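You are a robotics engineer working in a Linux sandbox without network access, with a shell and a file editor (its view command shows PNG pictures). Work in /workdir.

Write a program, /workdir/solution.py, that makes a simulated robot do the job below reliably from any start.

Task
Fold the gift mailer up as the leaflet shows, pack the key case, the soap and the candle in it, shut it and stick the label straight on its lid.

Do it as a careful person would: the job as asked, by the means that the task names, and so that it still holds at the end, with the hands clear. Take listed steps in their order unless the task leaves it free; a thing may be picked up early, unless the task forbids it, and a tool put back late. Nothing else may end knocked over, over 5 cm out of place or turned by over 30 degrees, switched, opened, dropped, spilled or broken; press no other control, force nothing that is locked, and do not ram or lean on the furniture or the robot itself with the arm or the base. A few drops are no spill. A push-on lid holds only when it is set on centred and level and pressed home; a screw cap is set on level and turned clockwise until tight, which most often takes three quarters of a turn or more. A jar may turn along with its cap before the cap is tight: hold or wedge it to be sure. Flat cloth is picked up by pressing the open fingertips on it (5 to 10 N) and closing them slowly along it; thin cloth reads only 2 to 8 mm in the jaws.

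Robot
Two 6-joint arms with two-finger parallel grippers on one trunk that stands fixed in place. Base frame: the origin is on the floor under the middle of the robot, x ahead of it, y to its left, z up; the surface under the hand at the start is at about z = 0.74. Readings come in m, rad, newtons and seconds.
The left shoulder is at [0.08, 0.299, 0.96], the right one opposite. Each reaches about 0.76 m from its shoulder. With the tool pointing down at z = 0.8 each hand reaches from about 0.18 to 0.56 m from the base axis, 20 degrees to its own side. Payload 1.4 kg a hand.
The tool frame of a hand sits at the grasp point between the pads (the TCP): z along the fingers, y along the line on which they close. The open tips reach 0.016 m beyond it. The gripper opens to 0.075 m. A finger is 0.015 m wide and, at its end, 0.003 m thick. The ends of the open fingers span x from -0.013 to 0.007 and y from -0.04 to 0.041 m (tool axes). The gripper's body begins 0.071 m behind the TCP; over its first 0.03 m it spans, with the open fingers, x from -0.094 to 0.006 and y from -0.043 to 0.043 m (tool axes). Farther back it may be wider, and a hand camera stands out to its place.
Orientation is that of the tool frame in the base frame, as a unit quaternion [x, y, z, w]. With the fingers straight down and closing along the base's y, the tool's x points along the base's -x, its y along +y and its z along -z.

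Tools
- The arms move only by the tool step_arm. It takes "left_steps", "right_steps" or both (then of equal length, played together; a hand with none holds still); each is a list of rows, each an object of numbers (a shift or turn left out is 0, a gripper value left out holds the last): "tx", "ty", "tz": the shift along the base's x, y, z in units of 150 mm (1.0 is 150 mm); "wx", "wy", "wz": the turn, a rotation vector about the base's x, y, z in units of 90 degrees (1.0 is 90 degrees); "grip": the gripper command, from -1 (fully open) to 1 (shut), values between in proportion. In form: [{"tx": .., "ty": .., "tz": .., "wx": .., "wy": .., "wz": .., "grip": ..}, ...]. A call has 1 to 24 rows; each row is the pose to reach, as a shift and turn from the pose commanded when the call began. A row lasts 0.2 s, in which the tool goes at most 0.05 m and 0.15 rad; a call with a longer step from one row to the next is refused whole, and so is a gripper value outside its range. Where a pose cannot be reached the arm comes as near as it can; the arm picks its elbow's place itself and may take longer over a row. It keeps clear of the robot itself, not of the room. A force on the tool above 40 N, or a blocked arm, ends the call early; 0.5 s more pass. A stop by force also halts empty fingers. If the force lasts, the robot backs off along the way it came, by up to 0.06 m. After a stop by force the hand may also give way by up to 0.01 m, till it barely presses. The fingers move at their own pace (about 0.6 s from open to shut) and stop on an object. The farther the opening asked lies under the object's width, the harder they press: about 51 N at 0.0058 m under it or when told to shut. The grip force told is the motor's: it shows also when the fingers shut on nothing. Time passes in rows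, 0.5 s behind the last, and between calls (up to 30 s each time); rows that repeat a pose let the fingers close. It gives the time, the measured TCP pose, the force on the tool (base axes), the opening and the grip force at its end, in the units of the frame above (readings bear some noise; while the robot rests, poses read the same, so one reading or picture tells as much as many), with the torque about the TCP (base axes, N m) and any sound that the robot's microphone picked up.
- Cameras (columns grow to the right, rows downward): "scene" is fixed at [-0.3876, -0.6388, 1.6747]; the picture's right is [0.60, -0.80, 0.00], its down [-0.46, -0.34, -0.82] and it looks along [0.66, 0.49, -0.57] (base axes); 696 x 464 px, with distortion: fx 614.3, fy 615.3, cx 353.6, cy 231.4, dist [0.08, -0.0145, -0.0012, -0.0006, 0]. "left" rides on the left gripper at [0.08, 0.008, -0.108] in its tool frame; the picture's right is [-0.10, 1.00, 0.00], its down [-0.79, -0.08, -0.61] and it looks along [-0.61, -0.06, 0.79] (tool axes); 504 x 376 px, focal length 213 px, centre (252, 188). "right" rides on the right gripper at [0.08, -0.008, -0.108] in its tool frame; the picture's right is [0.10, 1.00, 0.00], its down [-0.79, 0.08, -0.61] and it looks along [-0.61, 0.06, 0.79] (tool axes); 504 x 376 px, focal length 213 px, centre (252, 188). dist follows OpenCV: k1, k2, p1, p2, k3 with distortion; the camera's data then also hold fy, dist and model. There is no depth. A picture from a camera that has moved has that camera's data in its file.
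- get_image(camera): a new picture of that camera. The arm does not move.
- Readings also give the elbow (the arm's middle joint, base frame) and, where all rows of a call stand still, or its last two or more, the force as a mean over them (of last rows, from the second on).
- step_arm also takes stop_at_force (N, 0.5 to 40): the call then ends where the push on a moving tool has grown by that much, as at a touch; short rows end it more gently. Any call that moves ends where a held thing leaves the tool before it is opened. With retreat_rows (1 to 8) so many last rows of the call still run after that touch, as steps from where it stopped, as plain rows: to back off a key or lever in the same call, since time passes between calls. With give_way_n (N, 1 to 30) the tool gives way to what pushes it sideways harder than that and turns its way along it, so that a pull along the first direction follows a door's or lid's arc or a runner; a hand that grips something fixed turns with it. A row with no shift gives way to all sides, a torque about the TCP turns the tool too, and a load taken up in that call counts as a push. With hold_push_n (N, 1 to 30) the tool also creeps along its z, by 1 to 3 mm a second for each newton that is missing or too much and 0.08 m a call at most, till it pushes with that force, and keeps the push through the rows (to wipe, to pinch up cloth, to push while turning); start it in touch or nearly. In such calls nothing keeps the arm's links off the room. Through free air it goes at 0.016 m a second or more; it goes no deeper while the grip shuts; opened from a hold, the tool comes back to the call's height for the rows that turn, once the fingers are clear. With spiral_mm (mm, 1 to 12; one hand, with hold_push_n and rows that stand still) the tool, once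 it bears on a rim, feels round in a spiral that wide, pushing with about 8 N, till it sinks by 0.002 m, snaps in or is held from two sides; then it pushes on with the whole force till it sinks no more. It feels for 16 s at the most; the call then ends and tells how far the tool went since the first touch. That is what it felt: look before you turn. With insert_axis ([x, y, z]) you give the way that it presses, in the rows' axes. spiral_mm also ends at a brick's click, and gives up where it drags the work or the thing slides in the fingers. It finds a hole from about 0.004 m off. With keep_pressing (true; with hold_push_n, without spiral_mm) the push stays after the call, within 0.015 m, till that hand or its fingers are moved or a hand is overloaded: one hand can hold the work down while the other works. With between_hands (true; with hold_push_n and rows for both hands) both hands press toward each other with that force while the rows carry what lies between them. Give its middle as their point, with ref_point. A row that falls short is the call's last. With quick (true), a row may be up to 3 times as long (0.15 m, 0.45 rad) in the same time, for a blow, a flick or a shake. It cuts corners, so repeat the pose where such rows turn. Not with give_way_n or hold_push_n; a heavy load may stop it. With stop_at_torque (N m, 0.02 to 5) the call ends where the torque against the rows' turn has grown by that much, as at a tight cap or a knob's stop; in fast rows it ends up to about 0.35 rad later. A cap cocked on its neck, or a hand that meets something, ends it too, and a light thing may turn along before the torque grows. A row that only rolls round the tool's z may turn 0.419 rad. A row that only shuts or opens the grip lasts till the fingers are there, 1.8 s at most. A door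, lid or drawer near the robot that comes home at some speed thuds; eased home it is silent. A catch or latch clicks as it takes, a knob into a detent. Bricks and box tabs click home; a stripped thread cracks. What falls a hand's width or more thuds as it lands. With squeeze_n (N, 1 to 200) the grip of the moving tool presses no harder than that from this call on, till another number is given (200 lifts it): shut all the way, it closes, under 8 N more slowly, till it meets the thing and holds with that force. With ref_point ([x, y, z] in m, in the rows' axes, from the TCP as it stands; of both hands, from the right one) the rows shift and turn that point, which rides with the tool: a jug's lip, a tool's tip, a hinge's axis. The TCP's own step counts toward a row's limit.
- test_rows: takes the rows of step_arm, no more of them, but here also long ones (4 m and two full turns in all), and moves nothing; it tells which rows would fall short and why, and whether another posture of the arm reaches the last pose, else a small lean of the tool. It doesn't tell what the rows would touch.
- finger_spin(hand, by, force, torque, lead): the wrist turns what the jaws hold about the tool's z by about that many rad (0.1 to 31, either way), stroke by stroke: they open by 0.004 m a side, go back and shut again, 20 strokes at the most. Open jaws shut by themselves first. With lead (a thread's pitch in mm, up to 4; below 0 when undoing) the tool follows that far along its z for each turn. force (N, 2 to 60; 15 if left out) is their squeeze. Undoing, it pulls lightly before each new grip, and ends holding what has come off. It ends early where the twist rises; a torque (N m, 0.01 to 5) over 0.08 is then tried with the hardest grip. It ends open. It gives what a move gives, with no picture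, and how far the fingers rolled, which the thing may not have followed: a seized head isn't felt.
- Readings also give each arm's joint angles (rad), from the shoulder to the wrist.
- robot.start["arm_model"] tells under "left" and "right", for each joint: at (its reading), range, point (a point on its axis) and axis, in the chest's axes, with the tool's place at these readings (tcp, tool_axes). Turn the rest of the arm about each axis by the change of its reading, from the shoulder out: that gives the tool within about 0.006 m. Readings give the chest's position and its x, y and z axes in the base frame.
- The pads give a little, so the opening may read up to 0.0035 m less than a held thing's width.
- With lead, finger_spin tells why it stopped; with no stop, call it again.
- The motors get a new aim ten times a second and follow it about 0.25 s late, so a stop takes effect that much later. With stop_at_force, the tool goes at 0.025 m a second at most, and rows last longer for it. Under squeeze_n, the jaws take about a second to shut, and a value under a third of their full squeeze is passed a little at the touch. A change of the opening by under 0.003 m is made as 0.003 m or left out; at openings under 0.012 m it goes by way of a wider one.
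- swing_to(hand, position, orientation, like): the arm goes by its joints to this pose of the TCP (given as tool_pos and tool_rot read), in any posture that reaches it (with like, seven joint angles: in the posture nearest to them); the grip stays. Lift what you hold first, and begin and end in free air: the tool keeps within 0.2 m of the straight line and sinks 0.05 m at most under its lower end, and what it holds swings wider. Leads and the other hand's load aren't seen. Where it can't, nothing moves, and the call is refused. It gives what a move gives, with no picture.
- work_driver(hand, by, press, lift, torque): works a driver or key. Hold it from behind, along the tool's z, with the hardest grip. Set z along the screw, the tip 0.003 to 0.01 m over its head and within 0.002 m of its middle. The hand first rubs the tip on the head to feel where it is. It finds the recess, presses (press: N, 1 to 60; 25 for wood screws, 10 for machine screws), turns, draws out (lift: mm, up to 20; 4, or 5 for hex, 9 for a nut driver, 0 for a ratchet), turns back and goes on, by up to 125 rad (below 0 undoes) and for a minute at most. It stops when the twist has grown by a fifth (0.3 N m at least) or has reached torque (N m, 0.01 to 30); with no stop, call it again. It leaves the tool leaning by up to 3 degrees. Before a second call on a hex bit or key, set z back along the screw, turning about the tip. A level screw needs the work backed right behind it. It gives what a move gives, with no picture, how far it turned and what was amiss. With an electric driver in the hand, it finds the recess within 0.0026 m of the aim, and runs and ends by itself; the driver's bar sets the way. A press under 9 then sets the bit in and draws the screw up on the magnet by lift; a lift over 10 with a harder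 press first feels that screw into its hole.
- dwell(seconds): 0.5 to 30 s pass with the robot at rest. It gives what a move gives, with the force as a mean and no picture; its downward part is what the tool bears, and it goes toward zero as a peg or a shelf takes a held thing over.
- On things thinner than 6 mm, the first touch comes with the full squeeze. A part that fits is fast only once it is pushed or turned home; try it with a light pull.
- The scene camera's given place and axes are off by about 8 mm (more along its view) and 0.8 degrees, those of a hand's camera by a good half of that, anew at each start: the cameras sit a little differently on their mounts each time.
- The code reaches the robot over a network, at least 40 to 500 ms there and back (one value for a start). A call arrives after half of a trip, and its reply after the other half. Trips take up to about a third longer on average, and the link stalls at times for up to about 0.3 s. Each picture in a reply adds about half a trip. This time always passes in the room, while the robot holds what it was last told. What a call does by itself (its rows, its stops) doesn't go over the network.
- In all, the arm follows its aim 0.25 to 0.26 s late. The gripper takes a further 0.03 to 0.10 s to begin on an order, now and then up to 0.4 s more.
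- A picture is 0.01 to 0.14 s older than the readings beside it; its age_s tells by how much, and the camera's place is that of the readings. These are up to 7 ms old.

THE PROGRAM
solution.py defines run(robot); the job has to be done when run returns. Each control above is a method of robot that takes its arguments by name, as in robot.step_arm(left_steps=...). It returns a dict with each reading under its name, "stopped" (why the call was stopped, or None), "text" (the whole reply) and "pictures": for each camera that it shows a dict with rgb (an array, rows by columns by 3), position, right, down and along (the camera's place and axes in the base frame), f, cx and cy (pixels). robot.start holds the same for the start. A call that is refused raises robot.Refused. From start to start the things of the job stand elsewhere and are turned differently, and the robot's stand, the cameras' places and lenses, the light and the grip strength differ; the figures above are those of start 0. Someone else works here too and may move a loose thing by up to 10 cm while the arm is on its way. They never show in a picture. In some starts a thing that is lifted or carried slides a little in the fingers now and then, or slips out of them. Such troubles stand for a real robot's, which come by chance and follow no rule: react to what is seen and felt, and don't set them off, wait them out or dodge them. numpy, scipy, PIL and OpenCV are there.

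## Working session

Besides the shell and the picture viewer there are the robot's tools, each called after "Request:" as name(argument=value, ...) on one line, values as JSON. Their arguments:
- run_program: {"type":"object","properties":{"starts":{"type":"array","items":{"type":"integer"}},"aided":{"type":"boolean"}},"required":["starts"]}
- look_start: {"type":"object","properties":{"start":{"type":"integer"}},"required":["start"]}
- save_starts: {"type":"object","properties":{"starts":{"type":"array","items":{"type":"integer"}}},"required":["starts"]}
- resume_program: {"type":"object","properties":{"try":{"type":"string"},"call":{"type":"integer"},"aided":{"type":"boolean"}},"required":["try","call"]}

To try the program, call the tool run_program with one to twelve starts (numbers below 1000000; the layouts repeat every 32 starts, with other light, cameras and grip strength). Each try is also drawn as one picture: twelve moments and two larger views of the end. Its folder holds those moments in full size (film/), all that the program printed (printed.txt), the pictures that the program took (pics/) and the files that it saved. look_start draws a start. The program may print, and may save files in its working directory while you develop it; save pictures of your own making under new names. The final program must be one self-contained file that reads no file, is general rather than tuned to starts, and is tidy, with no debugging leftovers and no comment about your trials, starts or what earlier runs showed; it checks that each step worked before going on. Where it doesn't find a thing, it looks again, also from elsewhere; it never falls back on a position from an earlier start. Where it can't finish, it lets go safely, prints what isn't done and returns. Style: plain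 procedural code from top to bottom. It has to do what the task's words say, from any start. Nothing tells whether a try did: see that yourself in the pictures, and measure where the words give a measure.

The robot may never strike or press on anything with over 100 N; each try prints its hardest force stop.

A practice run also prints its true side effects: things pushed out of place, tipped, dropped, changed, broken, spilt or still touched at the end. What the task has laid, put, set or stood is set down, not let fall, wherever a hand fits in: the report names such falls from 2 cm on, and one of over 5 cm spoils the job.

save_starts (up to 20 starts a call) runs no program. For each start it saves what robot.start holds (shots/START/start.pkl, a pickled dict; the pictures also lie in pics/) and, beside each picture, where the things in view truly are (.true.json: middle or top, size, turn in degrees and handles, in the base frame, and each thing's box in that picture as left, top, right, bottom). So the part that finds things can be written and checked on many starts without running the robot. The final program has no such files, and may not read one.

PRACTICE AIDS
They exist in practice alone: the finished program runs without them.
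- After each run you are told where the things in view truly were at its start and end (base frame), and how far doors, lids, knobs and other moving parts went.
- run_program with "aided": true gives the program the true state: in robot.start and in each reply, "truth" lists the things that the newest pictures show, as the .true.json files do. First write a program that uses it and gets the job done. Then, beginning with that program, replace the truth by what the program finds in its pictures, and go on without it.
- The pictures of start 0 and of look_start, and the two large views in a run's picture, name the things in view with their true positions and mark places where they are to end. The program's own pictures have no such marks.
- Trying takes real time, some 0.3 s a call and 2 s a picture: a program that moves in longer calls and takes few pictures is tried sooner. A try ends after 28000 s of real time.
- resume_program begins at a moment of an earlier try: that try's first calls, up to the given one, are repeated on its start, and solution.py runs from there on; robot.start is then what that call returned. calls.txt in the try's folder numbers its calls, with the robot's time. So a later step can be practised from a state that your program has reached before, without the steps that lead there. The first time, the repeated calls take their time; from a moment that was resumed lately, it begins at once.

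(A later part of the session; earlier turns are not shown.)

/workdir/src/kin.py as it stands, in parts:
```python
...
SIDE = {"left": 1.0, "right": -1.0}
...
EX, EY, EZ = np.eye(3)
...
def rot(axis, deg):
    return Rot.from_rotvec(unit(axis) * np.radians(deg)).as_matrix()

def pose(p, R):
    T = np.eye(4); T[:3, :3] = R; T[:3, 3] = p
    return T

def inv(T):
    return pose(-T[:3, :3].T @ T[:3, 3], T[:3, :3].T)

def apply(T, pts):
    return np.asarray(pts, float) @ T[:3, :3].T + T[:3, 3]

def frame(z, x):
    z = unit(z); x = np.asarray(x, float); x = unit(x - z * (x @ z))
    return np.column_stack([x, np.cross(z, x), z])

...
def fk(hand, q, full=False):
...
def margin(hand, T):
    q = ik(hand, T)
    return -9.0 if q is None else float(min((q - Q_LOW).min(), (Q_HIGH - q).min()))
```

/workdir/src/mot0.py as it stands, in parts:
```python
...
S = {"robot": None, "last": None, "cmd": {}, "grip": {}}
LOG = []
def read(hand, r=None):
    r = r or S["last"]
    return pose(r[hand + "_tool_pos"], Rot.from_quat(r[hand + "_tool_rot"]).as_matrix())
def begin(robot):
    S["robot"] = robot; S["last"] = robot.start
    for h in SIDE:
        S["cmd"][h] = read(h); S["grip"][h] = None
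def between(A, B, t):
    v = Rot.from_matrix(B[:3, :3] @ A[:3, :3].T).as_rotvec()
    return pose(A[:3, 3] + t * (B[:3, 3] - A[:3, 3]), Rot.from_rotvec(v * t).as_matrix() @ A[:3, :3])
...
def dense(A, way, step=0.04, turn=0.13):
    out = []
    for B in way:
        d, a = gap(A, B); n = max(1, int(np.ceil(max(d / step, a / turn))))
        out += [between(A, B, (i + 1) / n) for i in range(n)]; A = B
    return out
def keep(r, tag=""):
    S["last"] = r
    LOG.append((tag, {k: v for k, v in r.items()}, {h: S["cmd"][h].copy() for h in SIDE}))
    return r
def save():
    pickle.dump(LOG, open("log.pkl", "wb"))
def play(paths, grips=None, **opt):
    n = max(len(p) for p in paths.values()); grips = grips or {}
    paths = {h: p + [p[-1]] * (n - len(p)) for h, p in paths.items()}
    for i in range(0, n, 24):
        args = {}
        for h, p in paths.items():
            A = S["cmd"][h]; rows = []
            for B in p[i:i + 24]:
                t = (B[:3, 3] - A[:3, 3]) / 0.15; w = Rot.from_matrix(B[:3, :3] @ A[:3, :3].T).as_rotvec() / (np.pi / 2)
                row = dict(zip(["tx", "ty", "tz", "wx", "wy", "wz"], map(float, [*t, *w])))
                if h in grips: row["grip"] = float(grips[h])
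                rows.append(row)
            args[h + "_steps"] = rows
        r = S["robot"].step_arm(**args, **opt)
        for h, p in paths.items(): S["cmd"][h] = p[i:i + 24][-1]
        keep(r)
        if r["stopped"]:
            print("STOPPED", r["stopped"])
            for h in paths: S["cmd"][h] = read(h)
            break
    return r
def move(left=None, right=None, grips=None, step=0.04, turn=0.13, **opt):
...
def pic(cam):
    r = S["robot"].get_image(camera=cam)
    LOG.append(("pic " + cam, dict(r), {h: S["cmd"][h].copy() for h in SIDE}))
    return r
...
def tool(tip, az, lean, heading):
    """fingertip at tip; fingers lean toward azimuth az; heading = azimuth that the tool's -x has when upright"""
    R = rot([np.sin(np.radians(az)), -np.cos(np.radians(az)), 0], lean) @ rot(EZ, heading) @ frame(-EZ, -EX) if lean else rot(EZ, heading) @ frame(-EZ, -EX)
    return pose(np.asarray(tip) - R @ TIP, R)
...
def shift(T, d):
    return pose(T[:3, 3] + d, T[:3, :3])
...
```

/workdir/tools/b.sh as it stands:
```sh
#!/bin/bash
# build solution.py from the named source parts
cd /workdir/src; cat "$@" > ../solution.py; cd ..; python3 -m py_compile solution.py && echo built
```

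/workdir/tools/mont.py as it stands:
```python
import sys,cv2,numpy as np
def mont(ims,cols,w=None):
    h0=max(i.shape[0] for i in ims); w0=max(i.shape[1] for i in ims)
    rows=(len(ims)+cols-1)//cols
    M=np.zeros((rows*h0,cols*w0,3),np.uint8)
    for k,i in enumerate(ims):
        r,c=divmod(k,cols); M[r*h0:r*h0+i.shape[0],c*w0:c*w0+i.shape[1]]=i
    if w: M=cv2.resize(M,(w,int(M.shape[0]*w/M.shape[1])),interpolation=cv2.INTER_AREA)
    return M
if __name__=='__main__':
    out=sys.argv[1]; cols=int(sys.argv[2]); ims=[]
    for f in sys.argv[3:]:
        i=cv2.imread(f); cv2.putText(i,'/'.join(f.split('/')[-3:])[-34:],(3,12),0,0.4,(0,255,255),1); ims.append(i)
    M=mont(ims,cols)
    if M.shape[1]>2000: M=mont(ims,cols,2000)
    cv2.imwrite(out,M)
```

View /workdir/tmp/m.png

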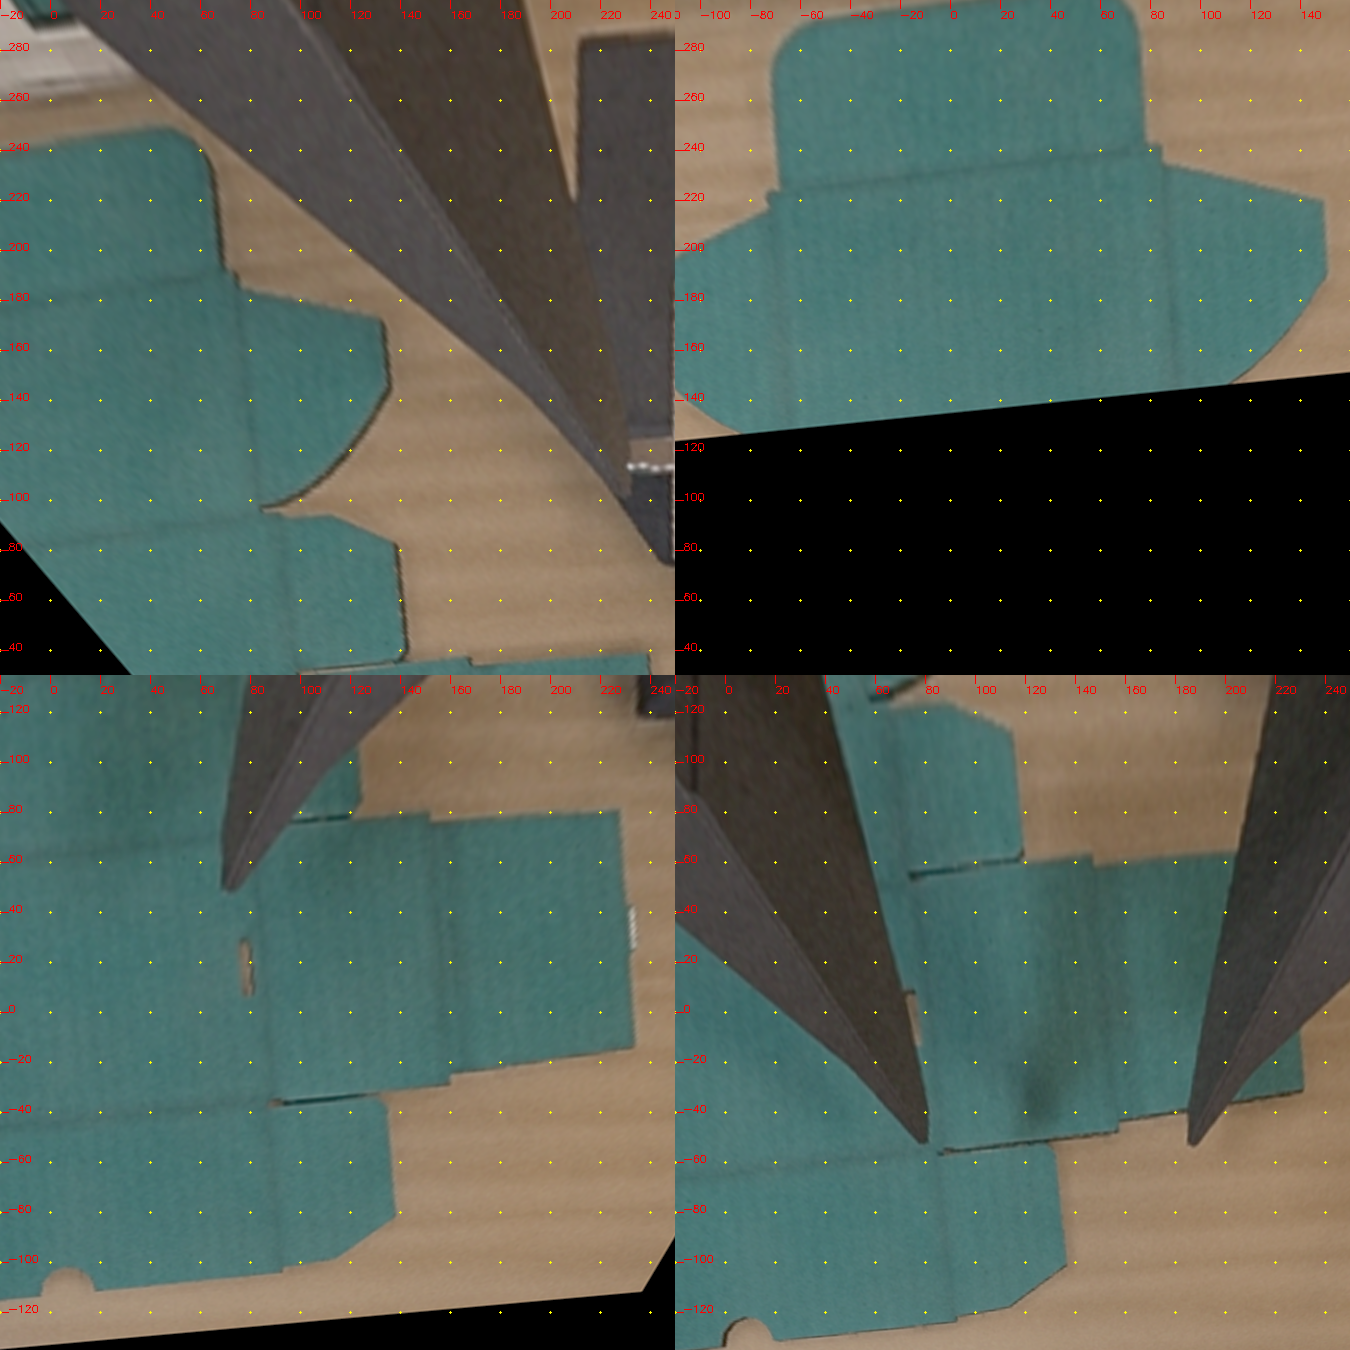

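```bash
cd /workdir; cat > src/vis0.py <<'E'
from scipy import ndimage
TABLE = 0.74
CARD = 0.0026
HALF = np.array([(0, -110.4), (7, -113.3), (10, -120.4), (85, -120.4), (85, -119), (108, -119), (130, -102), (130, -58), (130, -51.5),
    (157.2, -51.5), (157.2, -47.5), (231.5, -47.5), (231.5, 47.5), (157.2, 47.5), (157.2, 51.5), (130, 51.5), (130, 58), (130, 102), (108, 119), (85, 119), (85,120.4),(79, 122),
    (92, 125), (106, 134), (120, 149), (137, 174), (137, 199), (78, 214), (78, 220), (72, 220), (71, 262), (66, 274), (54, 282), (0, 282)]) / 1000
def outline(half=None):
    half = HALF if half is None else half
    return np.vstack([half, half[-2:0:-1] * [-1, 1]])
def cam_pose(p):
    return pose(p["position"], frame(p["along"], p["right"]))
def project(p, C, pts):
    v = apply(inv(C), pts); z = np.maximum(v[..., 2], 1e-3)
    x, y = v[..., 0] / z, v[..., 1] / z
    if "dist" in p:
        k1, k2, p1, p2, k3 = p["dist"]; r2 = np.minimum(x * x + y * y, 1.5); g = 1 + r2 * (k1 + r2 * (k2 + r2 * k3))
        x, y = x * g + 2 * p1 * x * y + p2 * (r2 + 2 * x * x), y * g + p1 * (r2 + 2 * y * y) + 2 * p2 * x * y
    return np.stack([x * p["f"] + p["cx"], y * p.get("fy", p["f"]) + p["cy"]], -1)
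def sample(img, uv, fill=np.nan):
    return ndimage.map_coordinates(img, [uv[..., 1], uv[..., 0]], order=1, cval=fill)
def colours(p):
    rgb = cv2.GaussianBlur(p["rgb"].astype(np.float32), (0, 0), 0.6)
    r, g, b = rgb[..., 0], rgb[..., 1], rgb[..., 2]
    teal = (0.6 * g + 0.4 * b - r) / (0.6 * g + 0.4 * b + r + 10)
    return teal, 0.6 * g + 0.4 * b - r, rgb.mean(2), r
def edge_samples(poly, step):
    P, N, K = [], [], []
    for i, (a, b) in enumerate(zip(poly, np.roll(poly, -1, 0))):
        L = np.linalg.norm(b - a)
        if L < 0.0075: continue
        n = max(1, int((L - 0.004) / step)); d = (b - a) / L
        for t in (np.arange(n) + 0.5) / n:
            P.append(a + d * (0.002 + t * (L - 0.004))); N.append([d[1], -d[0]]); K.append((i, (0.002 + t * (L - 0.004)) / L))
    return np.array(P), np.array(N), np.array(K)
def find_edges(p, col, uv, nv, reach):
    teal, diff, grey, red = col
    s = np.arange(-reach - 3, reach + 3.01, 0.5)
    at = uv[:, None] + s[None, :, None] * nv[:, None]
    t = sample(teal, at); d = sample(diff, at)
    k = 5
    inner = ndimage.uniform_filter1d(t, 3, axis=1)
    good = (inner[:, :-2 * k] > 0.12) & (inner[:, 2 * k:] < -0.1)
    grad = np.nan_to_num(t[:, k - 1:-k - 1] - t[:, k + 1:-k + 1])
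    score = np.where(good, grad * (1 - 0.3 * np.abs(s[k:-k]) / reach), 0)
    j = score.argmax(1); ok = score.max(1) > 0.03; j = j + k
    i = np.arange(len(uv))[:, None]; w = np.clip(j[:, None] + np.arange(-5, 6), 0, len(s) - 1)
    seg = np.maximum(np.nan_to_num(d[i, w]), -1e3)
    hi = seg[:, :2].mean(1); lo = seg[:, -2:].mean(1)
    frac = np.clip((seg - lo[:, None]) / (hi - lo + 1e-6)[:, None], 0, 1)
    off = s[j] - 2.75 + frac.sum(1) * 0.5
    return off, ok
def nudge(C, x):
    return C @ pose(x[:3], Rot.from_rotvec(x[3:]).as_matrix())
def top_view(p, C, img, xs, ys, z=TABLE):
    X, Y = np.meshgrid(xs, ys, indexing="ij"); W = np.dstack([X, Y, X * 0 + z])
    out = sample(img, project(p, C, W)); out[apply(inv(C), W)[..., 2] < 0.03] = np.nan
    return out
def coarse_cam(p, C, M, col):
    """shift/turn camera in the table plane so the blank matches"""
    res = 0.004; xs = np.arange(-0.34, 0.34, res); ys = np.arange(-0.24, 0.40, res)
    t = top_view(p, inv(M) @ C, col[0], xs, ys, CARD)
    ev = np.where(t > 0.12, 1.0, np.where(t < -0.1, -1.0, 0.0)).astype(np.float32)
    best = None
    for a in range(-10, 11, 2):
        R = rot(EZ, a)[:2, :2]; m = np.zeros(ev.shape, np.float32)
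        cv2.fillPoly(m, [np.round(((outline() @ R.T - [xs[0], ys[0]]) / res)[:, ::-1]).astype(np.int32)], 1)
        sc = cv2.matchTemplate(ev, m[15:-15, 15:-15], cv2.TM_CCORR); k = np.unravel_index(sc.argmax(), sc.shape)
        if best is None or sc.max() > best[0]: best = (sc.max(), a, (np.array(k) - 15) * res)
    return M @ inv(pose([*best[2], 0], rot(EZ, best[1]))) @ inv(M) @ C
def fit_cam(p, C, M, col, half=None, reaches=(14, 10, 6, 4, 3, 3)):
    P, N, K = edge_samples(outline(half), 0.004)
    W = apply(M, np.c_[P, np.full(len(P), CARD)]); Tn = np.c_[-N[:, 1], N[:, 0], 0 * N[:, 0]] @ M[:3, :3].T
    C0 = C
    for reach in reaches:
        uv = project(p, C, W); tv = project(p, C, W + Tn * 1e-3) - uv; tv /= np.linalg.norm(tv, axis=1)[:, None] + 1e-9
        nv = np.c_[-tv[:, 1], tv[:, 0]]
        off, ok = find_edges(p, col, uv, nv, reach); ok &= apply(inv(C), W)[:, 2] > 0.03
        if ok.sum() < 20: return None
        J = np.stack([((project(p, nudge(C, e * 1e-4), W) - uv) * nv).sum(1) / 1e-4 for e in np.eye(6)], 1)[ok]; r = off[ok]; x = np.zeros(6)
        for it in range(5):
            w = 1 / (1 + ((r - J @ x) / max(0.5, reach / 5)) ** 2)
            H = J.T @ (J * w[:, None]); x = np.linalg.solve(H + np.diag([1e4] * 3 + [300] * 3), J.T @ (w * r))
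        C = nudge(C, x)
    res = r - J @ x
    return dict(C=C, H=H, n=int(w.sum()), rms=float(np.sqrt((w * res ** 2).sum() / w.sum())), uv=(uv + nv * off[:, None])[ok], nv=nv[ok], K=K[ok], w=w)
E
cat > tools/common.py <<'E'
import sys,pickle,json,glob,os
sys.path.insert(0,'/workdir/tools')
from mont import mont
def load(*names):
    g={}
    exec('\n'.join(open('/workdir/src/'+n).read() for n in names),g); return g
import numpy as np
np.set_printoptions(precision=2,suppress=True,linewidth=170)
CEN={'':(0,0),' inside':(0,4),' back wall':(0,86),' front wall':(0,-86),' lid':(0,170.3),' tuck flap':(0,251)}
for s,n in((-1,' left'),(1,' right')):
    CEN.update({n+' back ear':(107.6*s,84.6),n+' front ear':(107.6*s,-84.6),n+' inner wall':(197.85*s,0),n+' lid wing':(102.2*s,170),n+' outer wall':(122.9*s,0),n+' wall top':(160.9*s,0)})
def true_flat(things):
    A=[];B=[]
    for t in things:
        k=t['name'][11:]
        if t['name'].startswith('gift mailer') and k in CEN: A.append(np.array(CEN[k])/1000);B.append(t.get('centre',t.get('top'))[:2])
    A=np.array(A);B=np.array(B);a=A-A.mean(0);b=B-B.mean(0)
    y=np.arctan2((a[:,0]*b[:,1]-a[:,1]*b[:,0]).sum(),(a*b).sum())
    R=np.array([[np.cos(y),-np.sin(y),0],[np.sin(y),np.cos(y),0],[0,0,1]]);M=np.eye(4);M[:3,:3]=R;M[:2,3]=B.mean(0)-R[:2,:2]@A.mean(0);M[2,3]=0.74
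    return M
def start_truth(s): return json.load(open(f'/workdir/shots/{s}/pics/000_scene.true.json'))['things']
E
cat > /tmp/t.py <<'E'
import sys; sys.path.insert(0,'/workdir/tools')
from common import *
globals().update(load('kin.py','vis0.py'))
obs=[]
for s in range(32):
    d=pickle.load(open(f'/workdir/shots/{s}/start.pkl','rb'));M=true_flat(start_truth(s))
    for c,p in d['pictures'].items(): obs.append((f'{s}{c[0]}',p,M))
for run,s in (('004_start5',5),('005_start8',8),('009_start5',5)):
    for t,r,c in pickle.load(open(f'/workdir/runs/{run}/log.pkl','rb')):
        if t.startswith('pic'): obs.append((run,r['pictures'][t[4:]],true_flat(start_truth(s))))
F=[]
for n,p,M in obs:
    col=colours(p);C=coarse_cam(p,cam_pose(p),M,col);f=fit_cam(p,C,M,col)
    if f and f['n']>130 and f['rms']<0.7: F.append([n,p,M,col,f])
print(len(obs),len(F))
half=HALF.copy();nh=len(half)
for it in range(6):
    A=[];b=[];
    # joint linearised solve with cameras eliminated
    Hs=np.zeros((2*nh,2*nh));gs=np.zeros(2*nh)
    for o in F:
        n,p,M,col,f=o;f=fit_cam(p,f['C'],M,col,half,(4,3));o[4]=f
        i=f['K'][:,0].astype(int);t=f['K'][:,1:]
        def res(h,C):
            O=outline(h);P=O[i]*(1-t)+np.roll(O,-1,0)[i]*t
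            return ((project(p,C,apply(M,np.c_[P,np.full(len(P),CARD)]))-f['uv'])*f['nv']).sum(1)
        r=res(half,f['C']);w=f['w'][:,None]
        Jc=np.stack([(res(half,nudge(f['C'],e*1e-5))-r)/1e-5 for e in np.eye(6)],1)
        Jh=np.stack([(res(half+e.reshape(-1,2)*1e-5,f['C'])-r)/1e-5 for e in np.eye(2*nh)],1)
        Hc=np.linalg.inv(Jc.T@(Jc*w)+np.eye(6));B=Jh.T@(Jc*w)
        Hs+=Jh.T@(Jh*w)-B@Hc@B.T;gs+=Jh.T@(r*w[:,0])-B@Hc@Jc.T@(r*w[:,0])
    pr=np.ones((nh,2))*3e5;pr[[0,-1],0]=1e12;pr[[11,12],0]=1e12;pr[[9,14],1]=1e7;pr[[2,3],1]=1e12;pr=pr.ravel()
    half=half-np.linalg.solve(Hs+np.diag(pr),gs+pr*(half-HALF).ravel()).reshape(-1,2)
    print(np.mean([o[4]['rms'] for o in F]))
print(np.round(half*1000,1).tolist())
for n,p,M,col,f in F[::3]:
    E=inv(cam_pose(p))@f['C'];print(n,f['n'],round(f['rms'],2),E[:3,3]*1000,np.degrees(Rot.from_matrix(E[:3,:3]).as_rotvec()),end=' | ')
# mean rectified picture
xs=np.arange(-.02,.25,.0004);ys=np.arange(-.13,.295,.0004);acc=[]
for n,p,M,col,f in F:
    if 'dist' in p: continue
    for sg in(1,-1):
        im=np.dstack([top_view(p,inv(M)@f['C'],p['rgb'][...,k].astype('f4'),xs*sg,ys,CARD) for k in(2,1,0)])
        t=top_view(p,inv(M)@f['C'],col[0],xs*sg,ys,CARD);g=top_view(p,inv(M)@f['C'],col[2],xs*sg,ys,CARD)
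        im[cv2.dilate(cv2.erode(((abs(t)<0.09)).astype('u1'),np.ones((11,11))),np.ones((21,21)))>0]=np.nan
        im/=np.nanmedian(im[...,1]) if np.isfinite(im).any() else 1;acc.append(im.astype('f2'))
im=np.nan_to_num(np.nanmedian(np.array(acc[:50]),0)).astype('f4');im=np.clip(im*130,0,255).astype('u1').copy()
for a in half: cv2.circle(im,(int((a[1]-ys[0])/.0004),int((a[0]-xs[0])/.0004)),2,(0,0,255),-1)
cv2.imwrite('/workdir/tmp/m.png',im)
E
python3 /tmp/t.py 2>&1 | grep -v Warn
```

```text
131 78
0.40268363957910924
0.19052252743117323
0.16865997539875505
0.1663367383742992
0.1664180485055077
0.1662597024763154
[[0.0, -109.6], [8.4, -112.1], [11.2, -120.4], [85.0, -120.4], [85.0, -118.6], [107.6, -116.9], [132.3, -102.5], [132.2, -58.0], [130.0, -53.2], [158.0, -52.4], [157.3, -48.8], [231.5, -45.7], [231.5, 45.6], [157.3, 48.7], [157.9, 52.2], [130.0, 53.0], [132.1, 58.0], [132.2, 102.5], [107.6, 116.8], [84.9, 118.0], [85.0, 120.4], [78.7, 123.4], [91.6, 126.6], [106.2, 133.8], [122.3, 147.7], [136.9, 166.5], [136.6, 192.7], [77.9, 213.8], [78.0, 220.0], [72.4, 220.0], [72.0, 263.4], [67.6, 275.7], [55.3, 283.2], [-0.0, 283.2]]
0s 183 0.16 [  6.59 -13.49   1.73] [ 0.14  0.29 -0.53] | 1s 227 0.17 [-0.92 -3.81  6.55] [-0.92 -0.17 -0.35] | 2l 268 0.19 [-6.8  -1.88 -3.87] [-3.    0.12 -0.85] | 4s 227 0.17 [-10.92  -0.44 -22.25] [-0.35  0.43 -0.12] | 5s 303 0.16 [10.41  4.6  -1.62] [ 0.07 -0.68  0.24] | 7s 279 0.16 [-12.05  -5.24 -13.31] [ 0.42  0.99 -0.74] | 8r 288 0.18 [ 5.71  4.31 -2.05] [ 1.01 -0.83  1.19] | 9l 266 0.17 [ 3.45 -5.86 -4.07] [-1.95 -0.5  -1.18] | 10l 198 0.12 [ 2.61 -8.89 -6.52] [-1.93  2.84 -0.64] | 12s 287 0.16 [-1.6   1.96 -1.26] [-0.16 -0.24  0.29] | 13r 187 0.15 [ 0.78 -6.06 -9.46] [-1.1  -3.21 -0.48] | 14l 173 0.13 [ 4.33 -5.99  7.19] [-2.14  1.17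 -1.45] | 15l 261 0.14 [2.74 2.19 6.28] [ 0.25 -1.76  5.4 ] | 16l 243 0.16 [ 7.01  3.63 -5.42] [ 2.09 -1.66  1.92] | 17l 222 0.22 [ 1.48  8.32 -1.82] [ 1.17  0.2  -0.04] | 19s 205 0.22 [ 1.33 10.17  8.7 ] [ 0.52 -0.39  0.35] | 20s 277 0.15 [ 3.11 -7.55  0.29] [-0.54  0.58 -0.24] | 21s 242 0.16 [  0.74   1.01 -12.68] [ 0.05  0.16 -0.38] | 22l 274 0.15 [-2.18  0.56 -8.86] [ 0.32  0.58 -1.27] | 24s 225 0.14 [-0.07 -4.1  -3.94] [0.06 0.07 0.56] | 25l 170 0.13 [-10.69  -6.78   3.17] [-2.    4.61 -4.89] | 27s 286 0.15 [0.58 2.51 5.31] [-0.31  0.07  0.12] | 28l 270 0.15 [-0.51  1.18  3.06] [ 2.97 -1.31  0.87] | 30s 257 0.18 [-2.89  3.44 -3.68] [ 0.31 -0.28 -0.8 ] | 31r 216 0.19 [  0.56  -2.95 -14.06] [-0.07 -0.72  1.91] | 009_start5 196 0.18 [ 10.76 -10.58  -1.19] [-0.44 -1.37  5.41] | 
```

View /workdir/tmp/m.png

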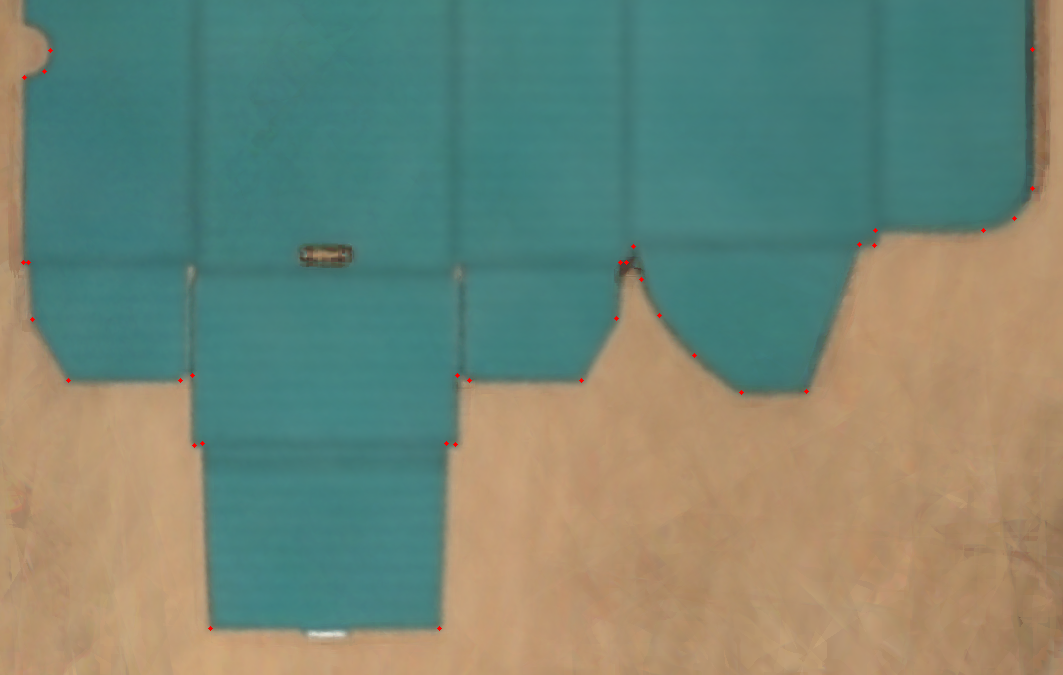

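```bash
cd /workdir; python3 - <<'E'
import re
s=open('src/vis0.py').read()
a=s.index('HALF = ');b=s.index('def outline')
s=s[:a]+'''HALF = np.array([(0, -109.6), (8.0, -112.6), (11.2, -120.4), (85, -120.4), (85, -118.6), (107.6, -116.9), (132.2, -102.5), (132.2, -58), (130, -53),
    (157.6, -52.3), (157.4, -48.8), (231.5, -45.7), (231.5, 45.7), (157.4, 48.8), (157.6, 52.3), (130, 53), (132.2, 58), (132.2, 102.5), (107.6, 116.9),
    (85, 118.3), (85, 120.4), (78.7, 123.4), (91.6, 126.6), (106.2, 133.8), (122.3, 147.7), (136.8, 166.5), (136.8, 192.7), (77.9, 213.8), (78, 220),
    (72.3, 220), (72.1, 263.4), (67.6, 275.7), (55.3, 283.2), (0, 283.2)]) / 1000
'''+s[b:]
open('src/vis0.py','w').write(s)
s=open('src/mot0.py').read()
s=s.replace('''        for h, p in paths.items(): S["cmd"][h] = p[i:i + 24][-1]
        keep(r)
        if r["stopped"]:
            print("STOPPED", r["stopped"])
            for h in paths: S["cmd"][h] = read(h)
            break''','''        before = dict(S["cmd"])
        for h, p in paths.items(): S["cmd"][h] = p[i:i + 24][-1]
        if r["stopped"]:
            if "row's line" in r["stopped"]:
                k = int(r["stopped"].split("row ")[1].split()[0])
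                for h, p in paths.items():
                    A, B = ([before[h]] + p[i:i + 24])[k - 1:k + 1]; d = B[:3, 3] - A[:3, 3]
                    S["cmd"][h] = between(A, B, (read(h, r)[:3, 3] - A[:3, 3]) @ d / (d @ d) if d @ d > 1e-10 else 1)
            else:
                print("STOPPED", r["stopped"])
                for h in paths: S["cmd"][h] = read(h, r)
        keep(r)
        if r["stopped"]: break''')
open('src/mot0.py','w').write(s)
E
cat > src/p1.py <<'E'
def run(robot):
    np.set_printoptions(precision=1, suppress=True)
    begin(robot)
    rng=np.random.default_rng(3)
    park={h:tool([0.22,0.5*s,1.0],0,0,30*s) for h,s in SIDE.items()}
    move(**park,grips={"left":1,"right":1})
    for h,s in SIDE.items():
        n=0
        while n<22:
            touch=n%3==2
            p=[rng.uniform(0.28,0.48),rng.uniform(-0.08,0.16)*s,0.775 if touch else rng.uniform(0.78,0.92)]
            T=tool(p,-s*rng.uniform(-20,130),rng.uniform(0,40),-s*rng.uniform(-55,135))
            if touch and (abs(p[1])>0.07 or p[0]<0.3): continue
            if margin(h,T)<0.1 or apply(T,[-0.044,0,-0.17])[0]<0.24 or apply(T,[0.08,0,-0.108])[2]<0.83: continue
            if min(margin(h,X) for X in dense(S["cmd"][h],[T]))<0.05 and n: continue
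            n+=1
            move(**{h:T}); 
            if touch:
                move(**{h:shift(T,[0,0,-0.055])},stop_at_force=4); LOG[-1]=("touch "+h,*LOG[-1][1:]); pic(h)
                move(**{h:T})
            pic(h)
        move(**{h:[shift(S["cmd"][h],[0,0,0.08]),park[h]]})
    save()
E
tools/b.sh kin.py mot0.py p1.py
```

```text
built
```

Request:
run_program(starts=[9,21,13,20])

```text
start 9: the program ran to its end; ended at 186 s after 133 calls; force stops 0; side effects: none; picture: runs/010_start9/film.png
truly, at the start (base frame, m): gift mailer middle [0.353, 0.012, 0.741], turned -91.0 degrees; key case middle [0.653, 0.314, 0.748], turned 112.0 degrees; gift mailer inside top [0.357, 0.012, 0.743], turned -91.0 degrees; soap middle [0.425, 0.365, 0.748], turned 13.0 degrees; candle middle [0.485, 0.252, 0.749], turned -59.0 degrees; label middle [0.29, -0.354, 0.815], turned -105.0 degrees; label feeder middle [0.327, -0.364, 0.777], turned -105.0 degrees; gift mailer left inner wall middle [0.359, 0.21, 0.741], turned to -0.0 degrees (shut 90.0, open 0.0); gift mailer left wall top middle [0.358, 0.173, 0.741], turned to -0.0 degrees (shut 90.0, open 0.0); gift mailer left outer wall middle [0.357, 0.135, 0.741], turned to -0.0 degrees (shut 90.0, open 0.0); gift mailer left front ear middle [0.272, 0.122, 0.741], turned to -0.0 degrees (shut 90.0, open 0.0); gift mailer left back ear middle [0.441, 0.118, 0.741], turned to 0.0 degrees (shut 90.0, open 0.0); gift mailer front wall middle [0.268, 0.014, 0.741], turned to 0.0 degrees (shut 90.0, open 0.0); gift mailer left lid wing middle [0.526, 0.11, 0.741], turned to 0.0 degrees (shut 90.0, open 0.0); gift mailer back wall middle [0.44, 0.01, 0.741], turned to -0.0 degrees (shut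 90.0, open 0.0); gift mailer right inner wall middle [0.348, -0.186, 0.741], turned to -0.0 degrees (shut 90.0, open 0.0)
truly, at the end (base frame, m): gift mailer middle [0.363, 0.019, 0.741], turned -92.0 degrees; key case middle [0.653, 0.314, 0.748], turned 112.0 degrees; gift mailer inside top [0.367, 0.019, 0.743], turned -92.0 degrees; soap middle [0.425, 0.365, 0.748], turned 13.0 degrees; candle middle [0.485, 0.252, 0.749], turned -59.0 degrees; label middle [0.29, -0.354, 0.815], turned -105.0 degrees; label feeder middle [0.327, -0.364, 0.777], turned -105.0 degrees; gift mailer left inner wall middle [0.369, 0.217, 0.742], turned to 0.0 degrees (shut 90.0, open 0.0); gift mailer right inner wall middle [0.358, -0.179, 0.742], turned to 0.0 degrees (shut 90.0, open 0.0); gift mailer left wall top middle [0.368, 0.18, 0.742], turned to 0.0 degrees (shut 90.0, open 0.0)
truly, parts that move: gift mailer left inner wall turns from 90 (shut) to 0 (open) degrees: -0 at the start, -0 to -0 on the way, 0 at the end; gift mailer left wall top turns from 90 (shut) to 0 (open) degrees: -0 at the start, -0 to -0 on the way, 0 at the end; gift mailer left outer wall turns from 90 (shut) to 0 (open) degrees: -0 at the start, -0 to -0 on the way, 0 at the end; gift mailer left front ear turns from 90 (shut) to 0 (open) degrees: -0 at the start, -0 to -0 on the way, 0 at the end; gift mailer left back ear turns from 90 (shut) to 0 (open) degrees: 0 at the start, 0 to 0.1 on the way, 0.1 at the end; gift mailer front wall turns from 90 (shut) to 0 (open) degrees: 0 at the start, 0 to 0.1 on the way, 0.1 at the end; gift mailer left lid wing turns from 90 (shut) to 0 (open) degrees: 0 at the start, 0 to 0 on the way, 0 at the end; gift mailer back wall turns from 90 (shut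) to 0 (open) degrees: -0 at the start, -0 to -0 on the way, -0 at the end

start 21: the program ran to its end; ended at 203 s after 133 calls; force stops 0; side effects: none; picture: runs/010_start21/film.png
truly, at the start (base frame, m): gift mailer middle [0.354, -0.015, 0.741], turned -85.0 degrees; key case middle [0.286, 0.32, 0.748], turned 12.0 degrees; gift mailer inside top [0.358, -0.015, 0.743], turned -85.0 degrees; soap middle [0.503, 0.262, 0.748], turned -178.0 degrees; candle middle [0.386, 0.45, 0.749], turned 45.0 degrees; label middle [0.471, -0.338, 0.815], turned -76.0 degrees; gift mailer front wall middle [0.269, -0.022, 0.741], turned to 0.0 degrees (shut 90.0, open 0.0); gift mailer left inner wall middle [0.338, 0.182, 0.741], turned to -0.0 degrees (shut 90.0, open 0.0); gift mailer left wall top middle [0.341, 0.145, 0.741], turned to -0.0 degrees (shut 90.0, open 0.0); gift mailer right front ear middle [0.279, -0.129, 0.741], turned to -0.0 degrees (shut 90.0, open 0.0); gift mailer left front ear middle [0.261, 0.086, 0.741], turned to -0.0 degrees (shut 90.0, open 0.0); gift mailer left outer wall middle [0.344, 0.108, 0.741], turned to -0.0 degrees (shut 90.0, open 0.0); gift mailer right outer wall middle [0.364, -0.138, 0.741], turned to -0.0 degrees (shut 90.0, open 0.0); gift mailer left back ear middle [0.43, 0.099, 0.741], turned to 0.0 degrees (shut 90.0, open 0.0); gift mailer right wall top middle [0.367, -0.175, 0.741], turned to -0.0 degrees (shut 90.0, open 0.0); gift mailer back wall middle [0.44, -0.008, 0.741], turned to -0.0 degrees (shut 90.0, open 0.0)
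truly, at the end (base frame, m): gift mailer middle [0.365, -0.005, 0.741], turned -86.0 degrees; key case middle [0.286, 0.32, 0.748], turned 12.0 degrees; gift mailer inside top [0.369, -0.005, 0.743], turned -86.0 degrees; soap middle [0.503, 0.262, 0.748], turned -178.0 degrees; candle middle [0.386, 0.45, 0.749], turned 45.0 degrees; label middle [0.471, -0.338, 0.815], turned -76.0 degrees; cream table lamp middle [0.41, -0.75, 0.777], turned -90.0 degrees; label feeder middle [0.508, -0.329, 0.777], turned -76.0 degrees; gift mailer left inner wall middle [0.349, 0.192, 0.742], turned to -0.0 degrees (shut 90.0, open 0.0); gift mailer right inner wall middle [0.38, -0.202, 0.742], turned to -0.0 degrees (shut 90.0, open 0.0)
truly, parts that move: gift mailer front wall turns from 90 (shut) to 0 (open) degrees: 0 at the start, 0 to 0.1 on the way, 0.1 at the end; gift mailer left inner wall turns from 90 (shut) to 0 (open) degrees: -0 at the start, -0 to -0 on the way, -0 at the end; gift mailer left wall top turns from 90 (shut) to 0 (open) degrees: -0 at the start, -0 to -0 on the way, -0 at the end; gift mailer right front ear turns from 90 (shut) to 0 (open) degrees: -0 at the start, -0 to -0 on the way, 0 at the end; gift mailer left front ear turns from 90 (shut) to 0 (open) degrees: -0 at the start, -0 to -0 on the way, 0 at the end; gift mailer left outer wall turns from 90 (shut) to 0 (open) degrees: -0 at the start, -0 to -0 on the way, 0 at the end; gift mailer right outer wall turns from 90 (shut) to 0 (open) degrees: -0 at the start, -0 to -0 on the way, 0 at the end; gift mailer left back ear turns from 90 (shut) to 0 (open) degrees: 0 at the start, 0 to 0.1 on the way, 0.1 at the end

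start 13: the program ran to its end; ended at 186 s after 133 calls; force stops 0; side effects: none; picture: runs/010_start13/film.png
truly, at the start (base frame, m): gift mailer middle [0.387, 0.0, 0.741], turned -65.0 degrees; key case middle [0.411, 0.332, 0.748], turned 5.0 degrees; gift mailer inside top [0.391, 0.001, 0.743], turned -65.0 degrees; soap middle [0.641, 0.354, 0.748], turned -138.0 degrees; candle middle [0.594, 0.242, 0.749], turned 72.0 degrees; label middle [0.397, -0.33, 0.815], turned -115.0 degrees; label feeder middle [0.432, -0.346, 0.777], turned -115.0 degrees; gift mailer right front ear middle [0.357, -0.134, 0.741], turned to -0.0 degrees (shut 90.0, open 0.0); gift mailer right inner wall middle [0.471, -0.179, 0.741], turned to -0.0 degrees (shut 90.0, open 0.0); gift mailer right wall top middle [0.456, -0.146, 0.741], turned to -0.0 degrees (shut 90.0, open 0.0); gift mailer left inner wall middle [0.303, 0.179, 0.741], turned to -0.0 degrees (shut 90.0, open 0.0); gift mailer right outer wall middle [0.44, -0.112, 0.741], turned to -0.0 degrees (shut 90.0, open 0.0)
truly, at the end (base frame, m): gift mailer middle [0.398, 0.009, 0.742], turned -65.0 degrees; key case middle [0.411, 0.332, 0.748], turned 5.0 degrees; gift mailer inside top [0.402, 0.011, 0.743], turned -65.0 degrees; soap middle [0.641, 0.354, 0.748], turned -138.0 degrees; candle middle [0.594, 0.242, 0.749], turned 72.0 degrees; label middle [0.397, -0.33, 0.815], turned -115.0 degrees; label feeder middle [0.432, -0.346, 0.777], turned -115.0 degrees; gift mailer left inner wall middle [0.314, 0.188, 0.742], turned to -0.0 degrees (shut 90.0, open 0.0); gift mailer left wall top middle [0.33, 0.155, 0.742], turned to 0.0 degrees (shut 90.0, open 0.0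)
truly, parts that move: gift mailer right front ear turns from 90 (shut) to 0 (open) degrees: -0 at the start, -0 to -0 on the way, 0 at the end; gift mailer right inner wall turns from 90 (shut) to 0 (open) degrees: -0 at the start, -0 to -0 on the way, 0 at the end; gift mailer right wall top turns from 90 (shut) to 0 (open) degrees: -0 at the start, -0 to -0 on the way, 0 at the end; gift mailer left inner wall turns from 90 (shut) to 0 (open) degrees: -0 at the start, -0 to -0 on the way, -0 at the end; gift mailer right outer wall turns from 90 (shut) to 0 (open) degrees: -0 at the start, -0 to -0 on the way, 0 at the end; gift mailer front wall turns from 90 (shut) to 0 (open) degrees: 0 at the start, 0 to 0.1 on the way, 0.1 at the end; gift mailer left front ear turns from 90 (shut) to 0 (open) degrees: -0 at the start, -0 to -0 on the way, 0 at the end; gift mailer left outer wall turns from 90 (shut) to 0 (open) degrees: -0 at the start, -0 to -0 on the way, 0 at the end

start 20: the program ran to its end; ended at 225 s after 133 calls; force stops 0; side effects: none; picture: runs/010_start20/film.png
truly, at the start (base frame, m): gift mailer middle [0.398, -0.003, 0.741], turned -112.0 degrees; key case middle [0.644, 0.333, 0.748], turned 51.0 degrees; gift mailer inside top [0.402, -0.004, 0.743], turned -112.0 degrees; soap middle [0.573, 0.223, 0.748], turned -123.0 degrees; candle middle [0.351, 0.306, 0.749], turned -173.0 degrees; label middle [0.383, -0.386, 0.815], turned -112.0 degrees; gift mailer right outer wall middle [0.352, -0.116, 0.741], turned to -0.0 degrees (shut 90.0, open 0.0); gift mailer right wall top middle [0.337, -0.152, 0.741], turned to -0.0 degrees (shut 90.0, open 0.0); gift mailer right front ear middle [0.279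, -0.07, 0.741], turned to -0.0 degrees (shut 90.0, open 0.0); gift mailer right inner wall middle [0.323, -0.186, 0.741], turned to -0.0 degrees (shut 90.0, open 0.0); gift mailer right back ear middle [0.436, -0.134, 0.741], turned to 0.0 degrees (shut 90.0, open 0.0); gift mailer front wall middle [0.319, 0.03, 0.741], turned to 0.0 degrees (shut 90.0, open 0.0); gift mailer back wall middle [0.478, -0.035, 0.741], turned to -0.0 degrees (shut 90.0, open 0.0); gift mailer left front ear middle [0.361, 0.129, 0.741], turned to -0.0 degrees (shut 90.0, open 0.0); gift mailer right lid wing middle [0.517, -0.162, 0.741], turned to 0.0 degrees (shut 90.0, open 0.0); gift mailer left inner wall middle [0.473, 0.18, 0.741], turned to -0.0 degrees (shut 90.0, open 0.0)
truly, at the end (base frame, m): gift mailer middle [0.408, 0.003, 0.741], turned -113.0 degrees; key case middle [0.644, 0.333, 0.748], turned 51.0 degrees; gift mailer inside top [0.412, 0.002, 0.743], turned -113.0 degrees; soap middle [0.573, 0.223, 0.748], turned -123.0 degrees; candle middle [0.351, 0.306, 0.749], turned -173.0 degrees; label middle [0.383, -0.386, 0.815], turned -112.0 degrees; label feeder middle [0.418, -0.4, 0.777], turned -112.0 degrees; gift mailer right inner wall middle [0.332, -0.179, 0.741], turned to -0.0 degrees (shut 90.0, open 0.0)
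truly, parts that move: gift mailer right outer wall turns from 90 (shut) to 0 (open) degrees: -0 at the start, -0 to -0 on the way, -0 at the end; gift mailer right wall top turns from 90 (shut) to 0 (open) degrees: -0 at the start, -0 to -0 on the way, 0 at the end; gift mailer right front ear turns from 90 (shut) to 0 (open) degrees: -0 at the start, -0 to -0 on the way, 0 at the end; gift mailer right inner wall turns from 90 (shut) to 0 (open) degrees: -0 at the start, -0 to -0 on the way, -0 at the end; gift mailer right back ear turns from 90 (shut) to 0 (open) degrees: 0 at the start, 0 to 0 on the way, 0 at the end; gift mailer front wall turns from 90 (shut) to 0 (open) degrees: 0 at the start, 0 to 0.1 on the way, 0 at the end; gift mailer back wall turns from 90 (shut) to 0 (open) degrees: -0 at the start, -0 to -0 on the way, 0 at the end; gift mailer left front ear turns from 90 (shut) to 0 (open) degrees: -0 at the start, -0 to -0 on the way, 0 at the end
```

```bash
cd /workdir; cat > tools/calib1.py <<'E'
import sys; sys.path.insert(0,'/workdir/tools')
from common import *
globals().update(load('kin.py','vis0.py'))
out={}
for s in (9,21,13,20):
    M=true_flat(start_truth(s));seg=0;O=[];prevq={};lastq={}
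    for t,r,c in pickle.load(open(f'/workdir/runs/010_start{s}/log.pkl','rb')):
        if not t.startswith('pic'):
            last=r;lt=t
            for h in SIDE:
                q=np.delete(r[h+'_joint angles'],2)
                if h not in lastq or abs(q-lastq[h]).max()>0.01: prevq[h]=lastq.get(h,q);lastq[h]=q
            if t.startswith('touch'): seg+=1
            continue
        h=t[4:];p=r['pictures'][h];col=colours(p);f=fit_cam(p,coarse_cam(p,cam_pose(p),M,col),M,col)
        T=pose(last[h+'_tool_pos'],Rot.from_quat(last[h+'_tool_rot']).as_matrix())
        if f and f['n']>60 and f['rms']<0.35: O.append(dict(h=h,q=lastq[h],dq=lastq[h]-prevq[h],C=f['C'],H=f['H'],C0=cam_pose(p),seg=seg,touch=lt.startswith('touch'),F=last[h+'_wrist_force'],T=T,n=f['n'],cmd=c[h]))
    print(s,len(O));out[s]=(M,O)
pickle.dump(out,open('/workdir/tmp/cal1.pkl','wb'))
for o in O[:26]:
    E=o['C']@inv(o['C0']);print(o['h'][0],int(o['touch']),o['n'],'tip err',(apply(E@o['T'],[0,0,.016])-apply(o['T'],[0,0,.016]))*1000,'rot(tool)',np.degrees(Rot.from_matrix((inv(o['T'])@E@o['T'])[:3,:3]).as_rotvec()),'trk',(o['T'][:3,3]-o['cmd'][:3,3])*1000,round(apply(o['T'],[0.002,0,.016])[2],4))
print(inv(fk(o['h'],o['q']))@o['C0']*1000)
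E
python3 tools/calib1.py
```

```text
9 57
21 58
13 53
20 58
l 0 188 tip err [ 1.25  6.53 -3.37] rot(tool) [-1.68  1.22  3.27] trk [-1.    0.41  0.76] 0.8929
l 0 161 tip err [ 0.9   7.57 -3.33] rot(tool) [-1.21  1.67  3.48] trk [0.29 0.36 0.68] 0.8835
l 1 132 tip err [ 0.16  7.51 -4.07] rot(tool) [-1.43  0.91  2.36] trk [-1.54 -1.06  0.  ] 0.7492
l 0 136 tip err [ 0.16  7.32 -4.79] rot(tool) [-1.37  0.95  2.45] trk [-2.04 -0.46 -0.73] 0.7743
l 0 139 tip err [ 0.22  7.4  -3.08] rot(tool) [-1.15  0.68  4.16] trk [-0.56 -0.79 -1.2 ] 0.8198
l 0 180 tip err [-2.19  4.27 -2.79] rot(tool) [-1.42  0.23  2.94] trk [-0.32  0.45 -1.57] 0.8603
l 1 73 tip err [ 3.69  7.42 -1.11] rot(tool) [1.29 1.91 4.48] trk [-0.39  0.45  0.  ] 0.7499
l 0 114 tip err [ 3.69  7.3  -2.07] rot(tool) [1.22 1.69 4.34] trk [-0.09 -0.35 -1.08] 0.774
l 0 166 tip err [-1.66  6.1  -3.38] rot(tool) [-1.58  0.73  2.83] trk [ 0.45  0.05 -0.91] 0.8208
l 0 172 tip err [ 1.44  7.08 -1.57] rot(tool) [0.59 2.   2.61] trk [ 0.41 -0.02  0.35] 0.8759
l 1 102 tip err [-1.08  8.98 -3.63] rot(tool) [-1.7   0.35  3.03] trk [-0.95 -0.31  0.  ] 0.7743
l 0 105 tip err [-1.11  8.42 -3.72] rot(tool) [-1.72  0.32  3.06] trk [-0.35 -0.01 -0.04] 0.775
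l 0 164 tip err [ 1.42  4.22 -0.54] rot(tool) [1.07 1.89 3.03] trk [ 0.31 -0.05 -1.59] 0.8578
l 0 211 tip err [ 1.6   6.36 -3.68] rot(tool) [0.8  1.53 2.75] trk [ 0.95 -0.42 -1.03] 0.8663
l 1 82 tip err [ 1.84 11.63 -5.9 ] rot(tool) [-0.7   2.13  3.19] trk [1.2  0.54 0.  ] 0.7498
l 0 100 tip err [ 1.15 10.85 -5.75] rot(tool) [-0.74  2.41  3.14] trk [ 1.3   1.24 -2.34] 0.7727
l 0 169 tip err [-1.07  7.97 -1.83] rot(tool) [-0.79  1.74  3.09] trk [-0.06  0.09 -1.03] 0.8522
l 0 192 tip err [-1.01  6.79 -3.27] rot(tool) [-1.29 -0.64  2.87] trk [-0.09  0.61  0.08] 0.8551
l 1 91 tip err [ 1.06 10.96 -5.04] rot(tool) [-1.55  1.25  2.94] trk [-0.05 -1.17  0.  ] 0.749
l 0 101 tip err [ 1.29 10.85 -5.24] rot(tool) [-1.61  1.46  2.95] trk [-1.05 -0.17 -1.66] 0.7734
l 0 122 tip err [-3.83  6.22 -5.61] rot(tool) [-1.42  0.23  3.59] trk [-0.49 -0.35 -2.38] 0.8264
l 0 193 tip err [ 1.11  4.52 -2.28] rot(tool) [1.14 1.29 2.64] trk [ 0.78  0.26 -1.33] 0.8575
l 1 100 tip err [ 1.18  9.82 -4.83] rot(tool) [-0.73  1.98  3.13] trk [-1.3 -0.2  0. ] 0.7482
l 0 108 tip err [ 1.25 10.35 -4.31] rot(tool) [-0.64  2.23  3.39] trk [-1.3   1.   -1.35] 0.7737
l 0 126 tip err [-1.68  8.65 -7.86] rot(tool) [-1.61 -0.15  3.62] trk [ 0.02  1.06 -2.15] 0.8398
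l 0 174 tip err [-0.84  7.62 -3.3 ] rot(tool) [-1.69  0.38  3.23] trk [ 0.65 -1.05 -1.75] 0.8349
[[ -96.59 -786.45 -610.05   80.28]
 [ 995.32  -76.58  -58.87    6.88]
 [  -0.42 -612.88  790.17 -108.58]
 [   0.      0.      0.   1000.  ]]
```

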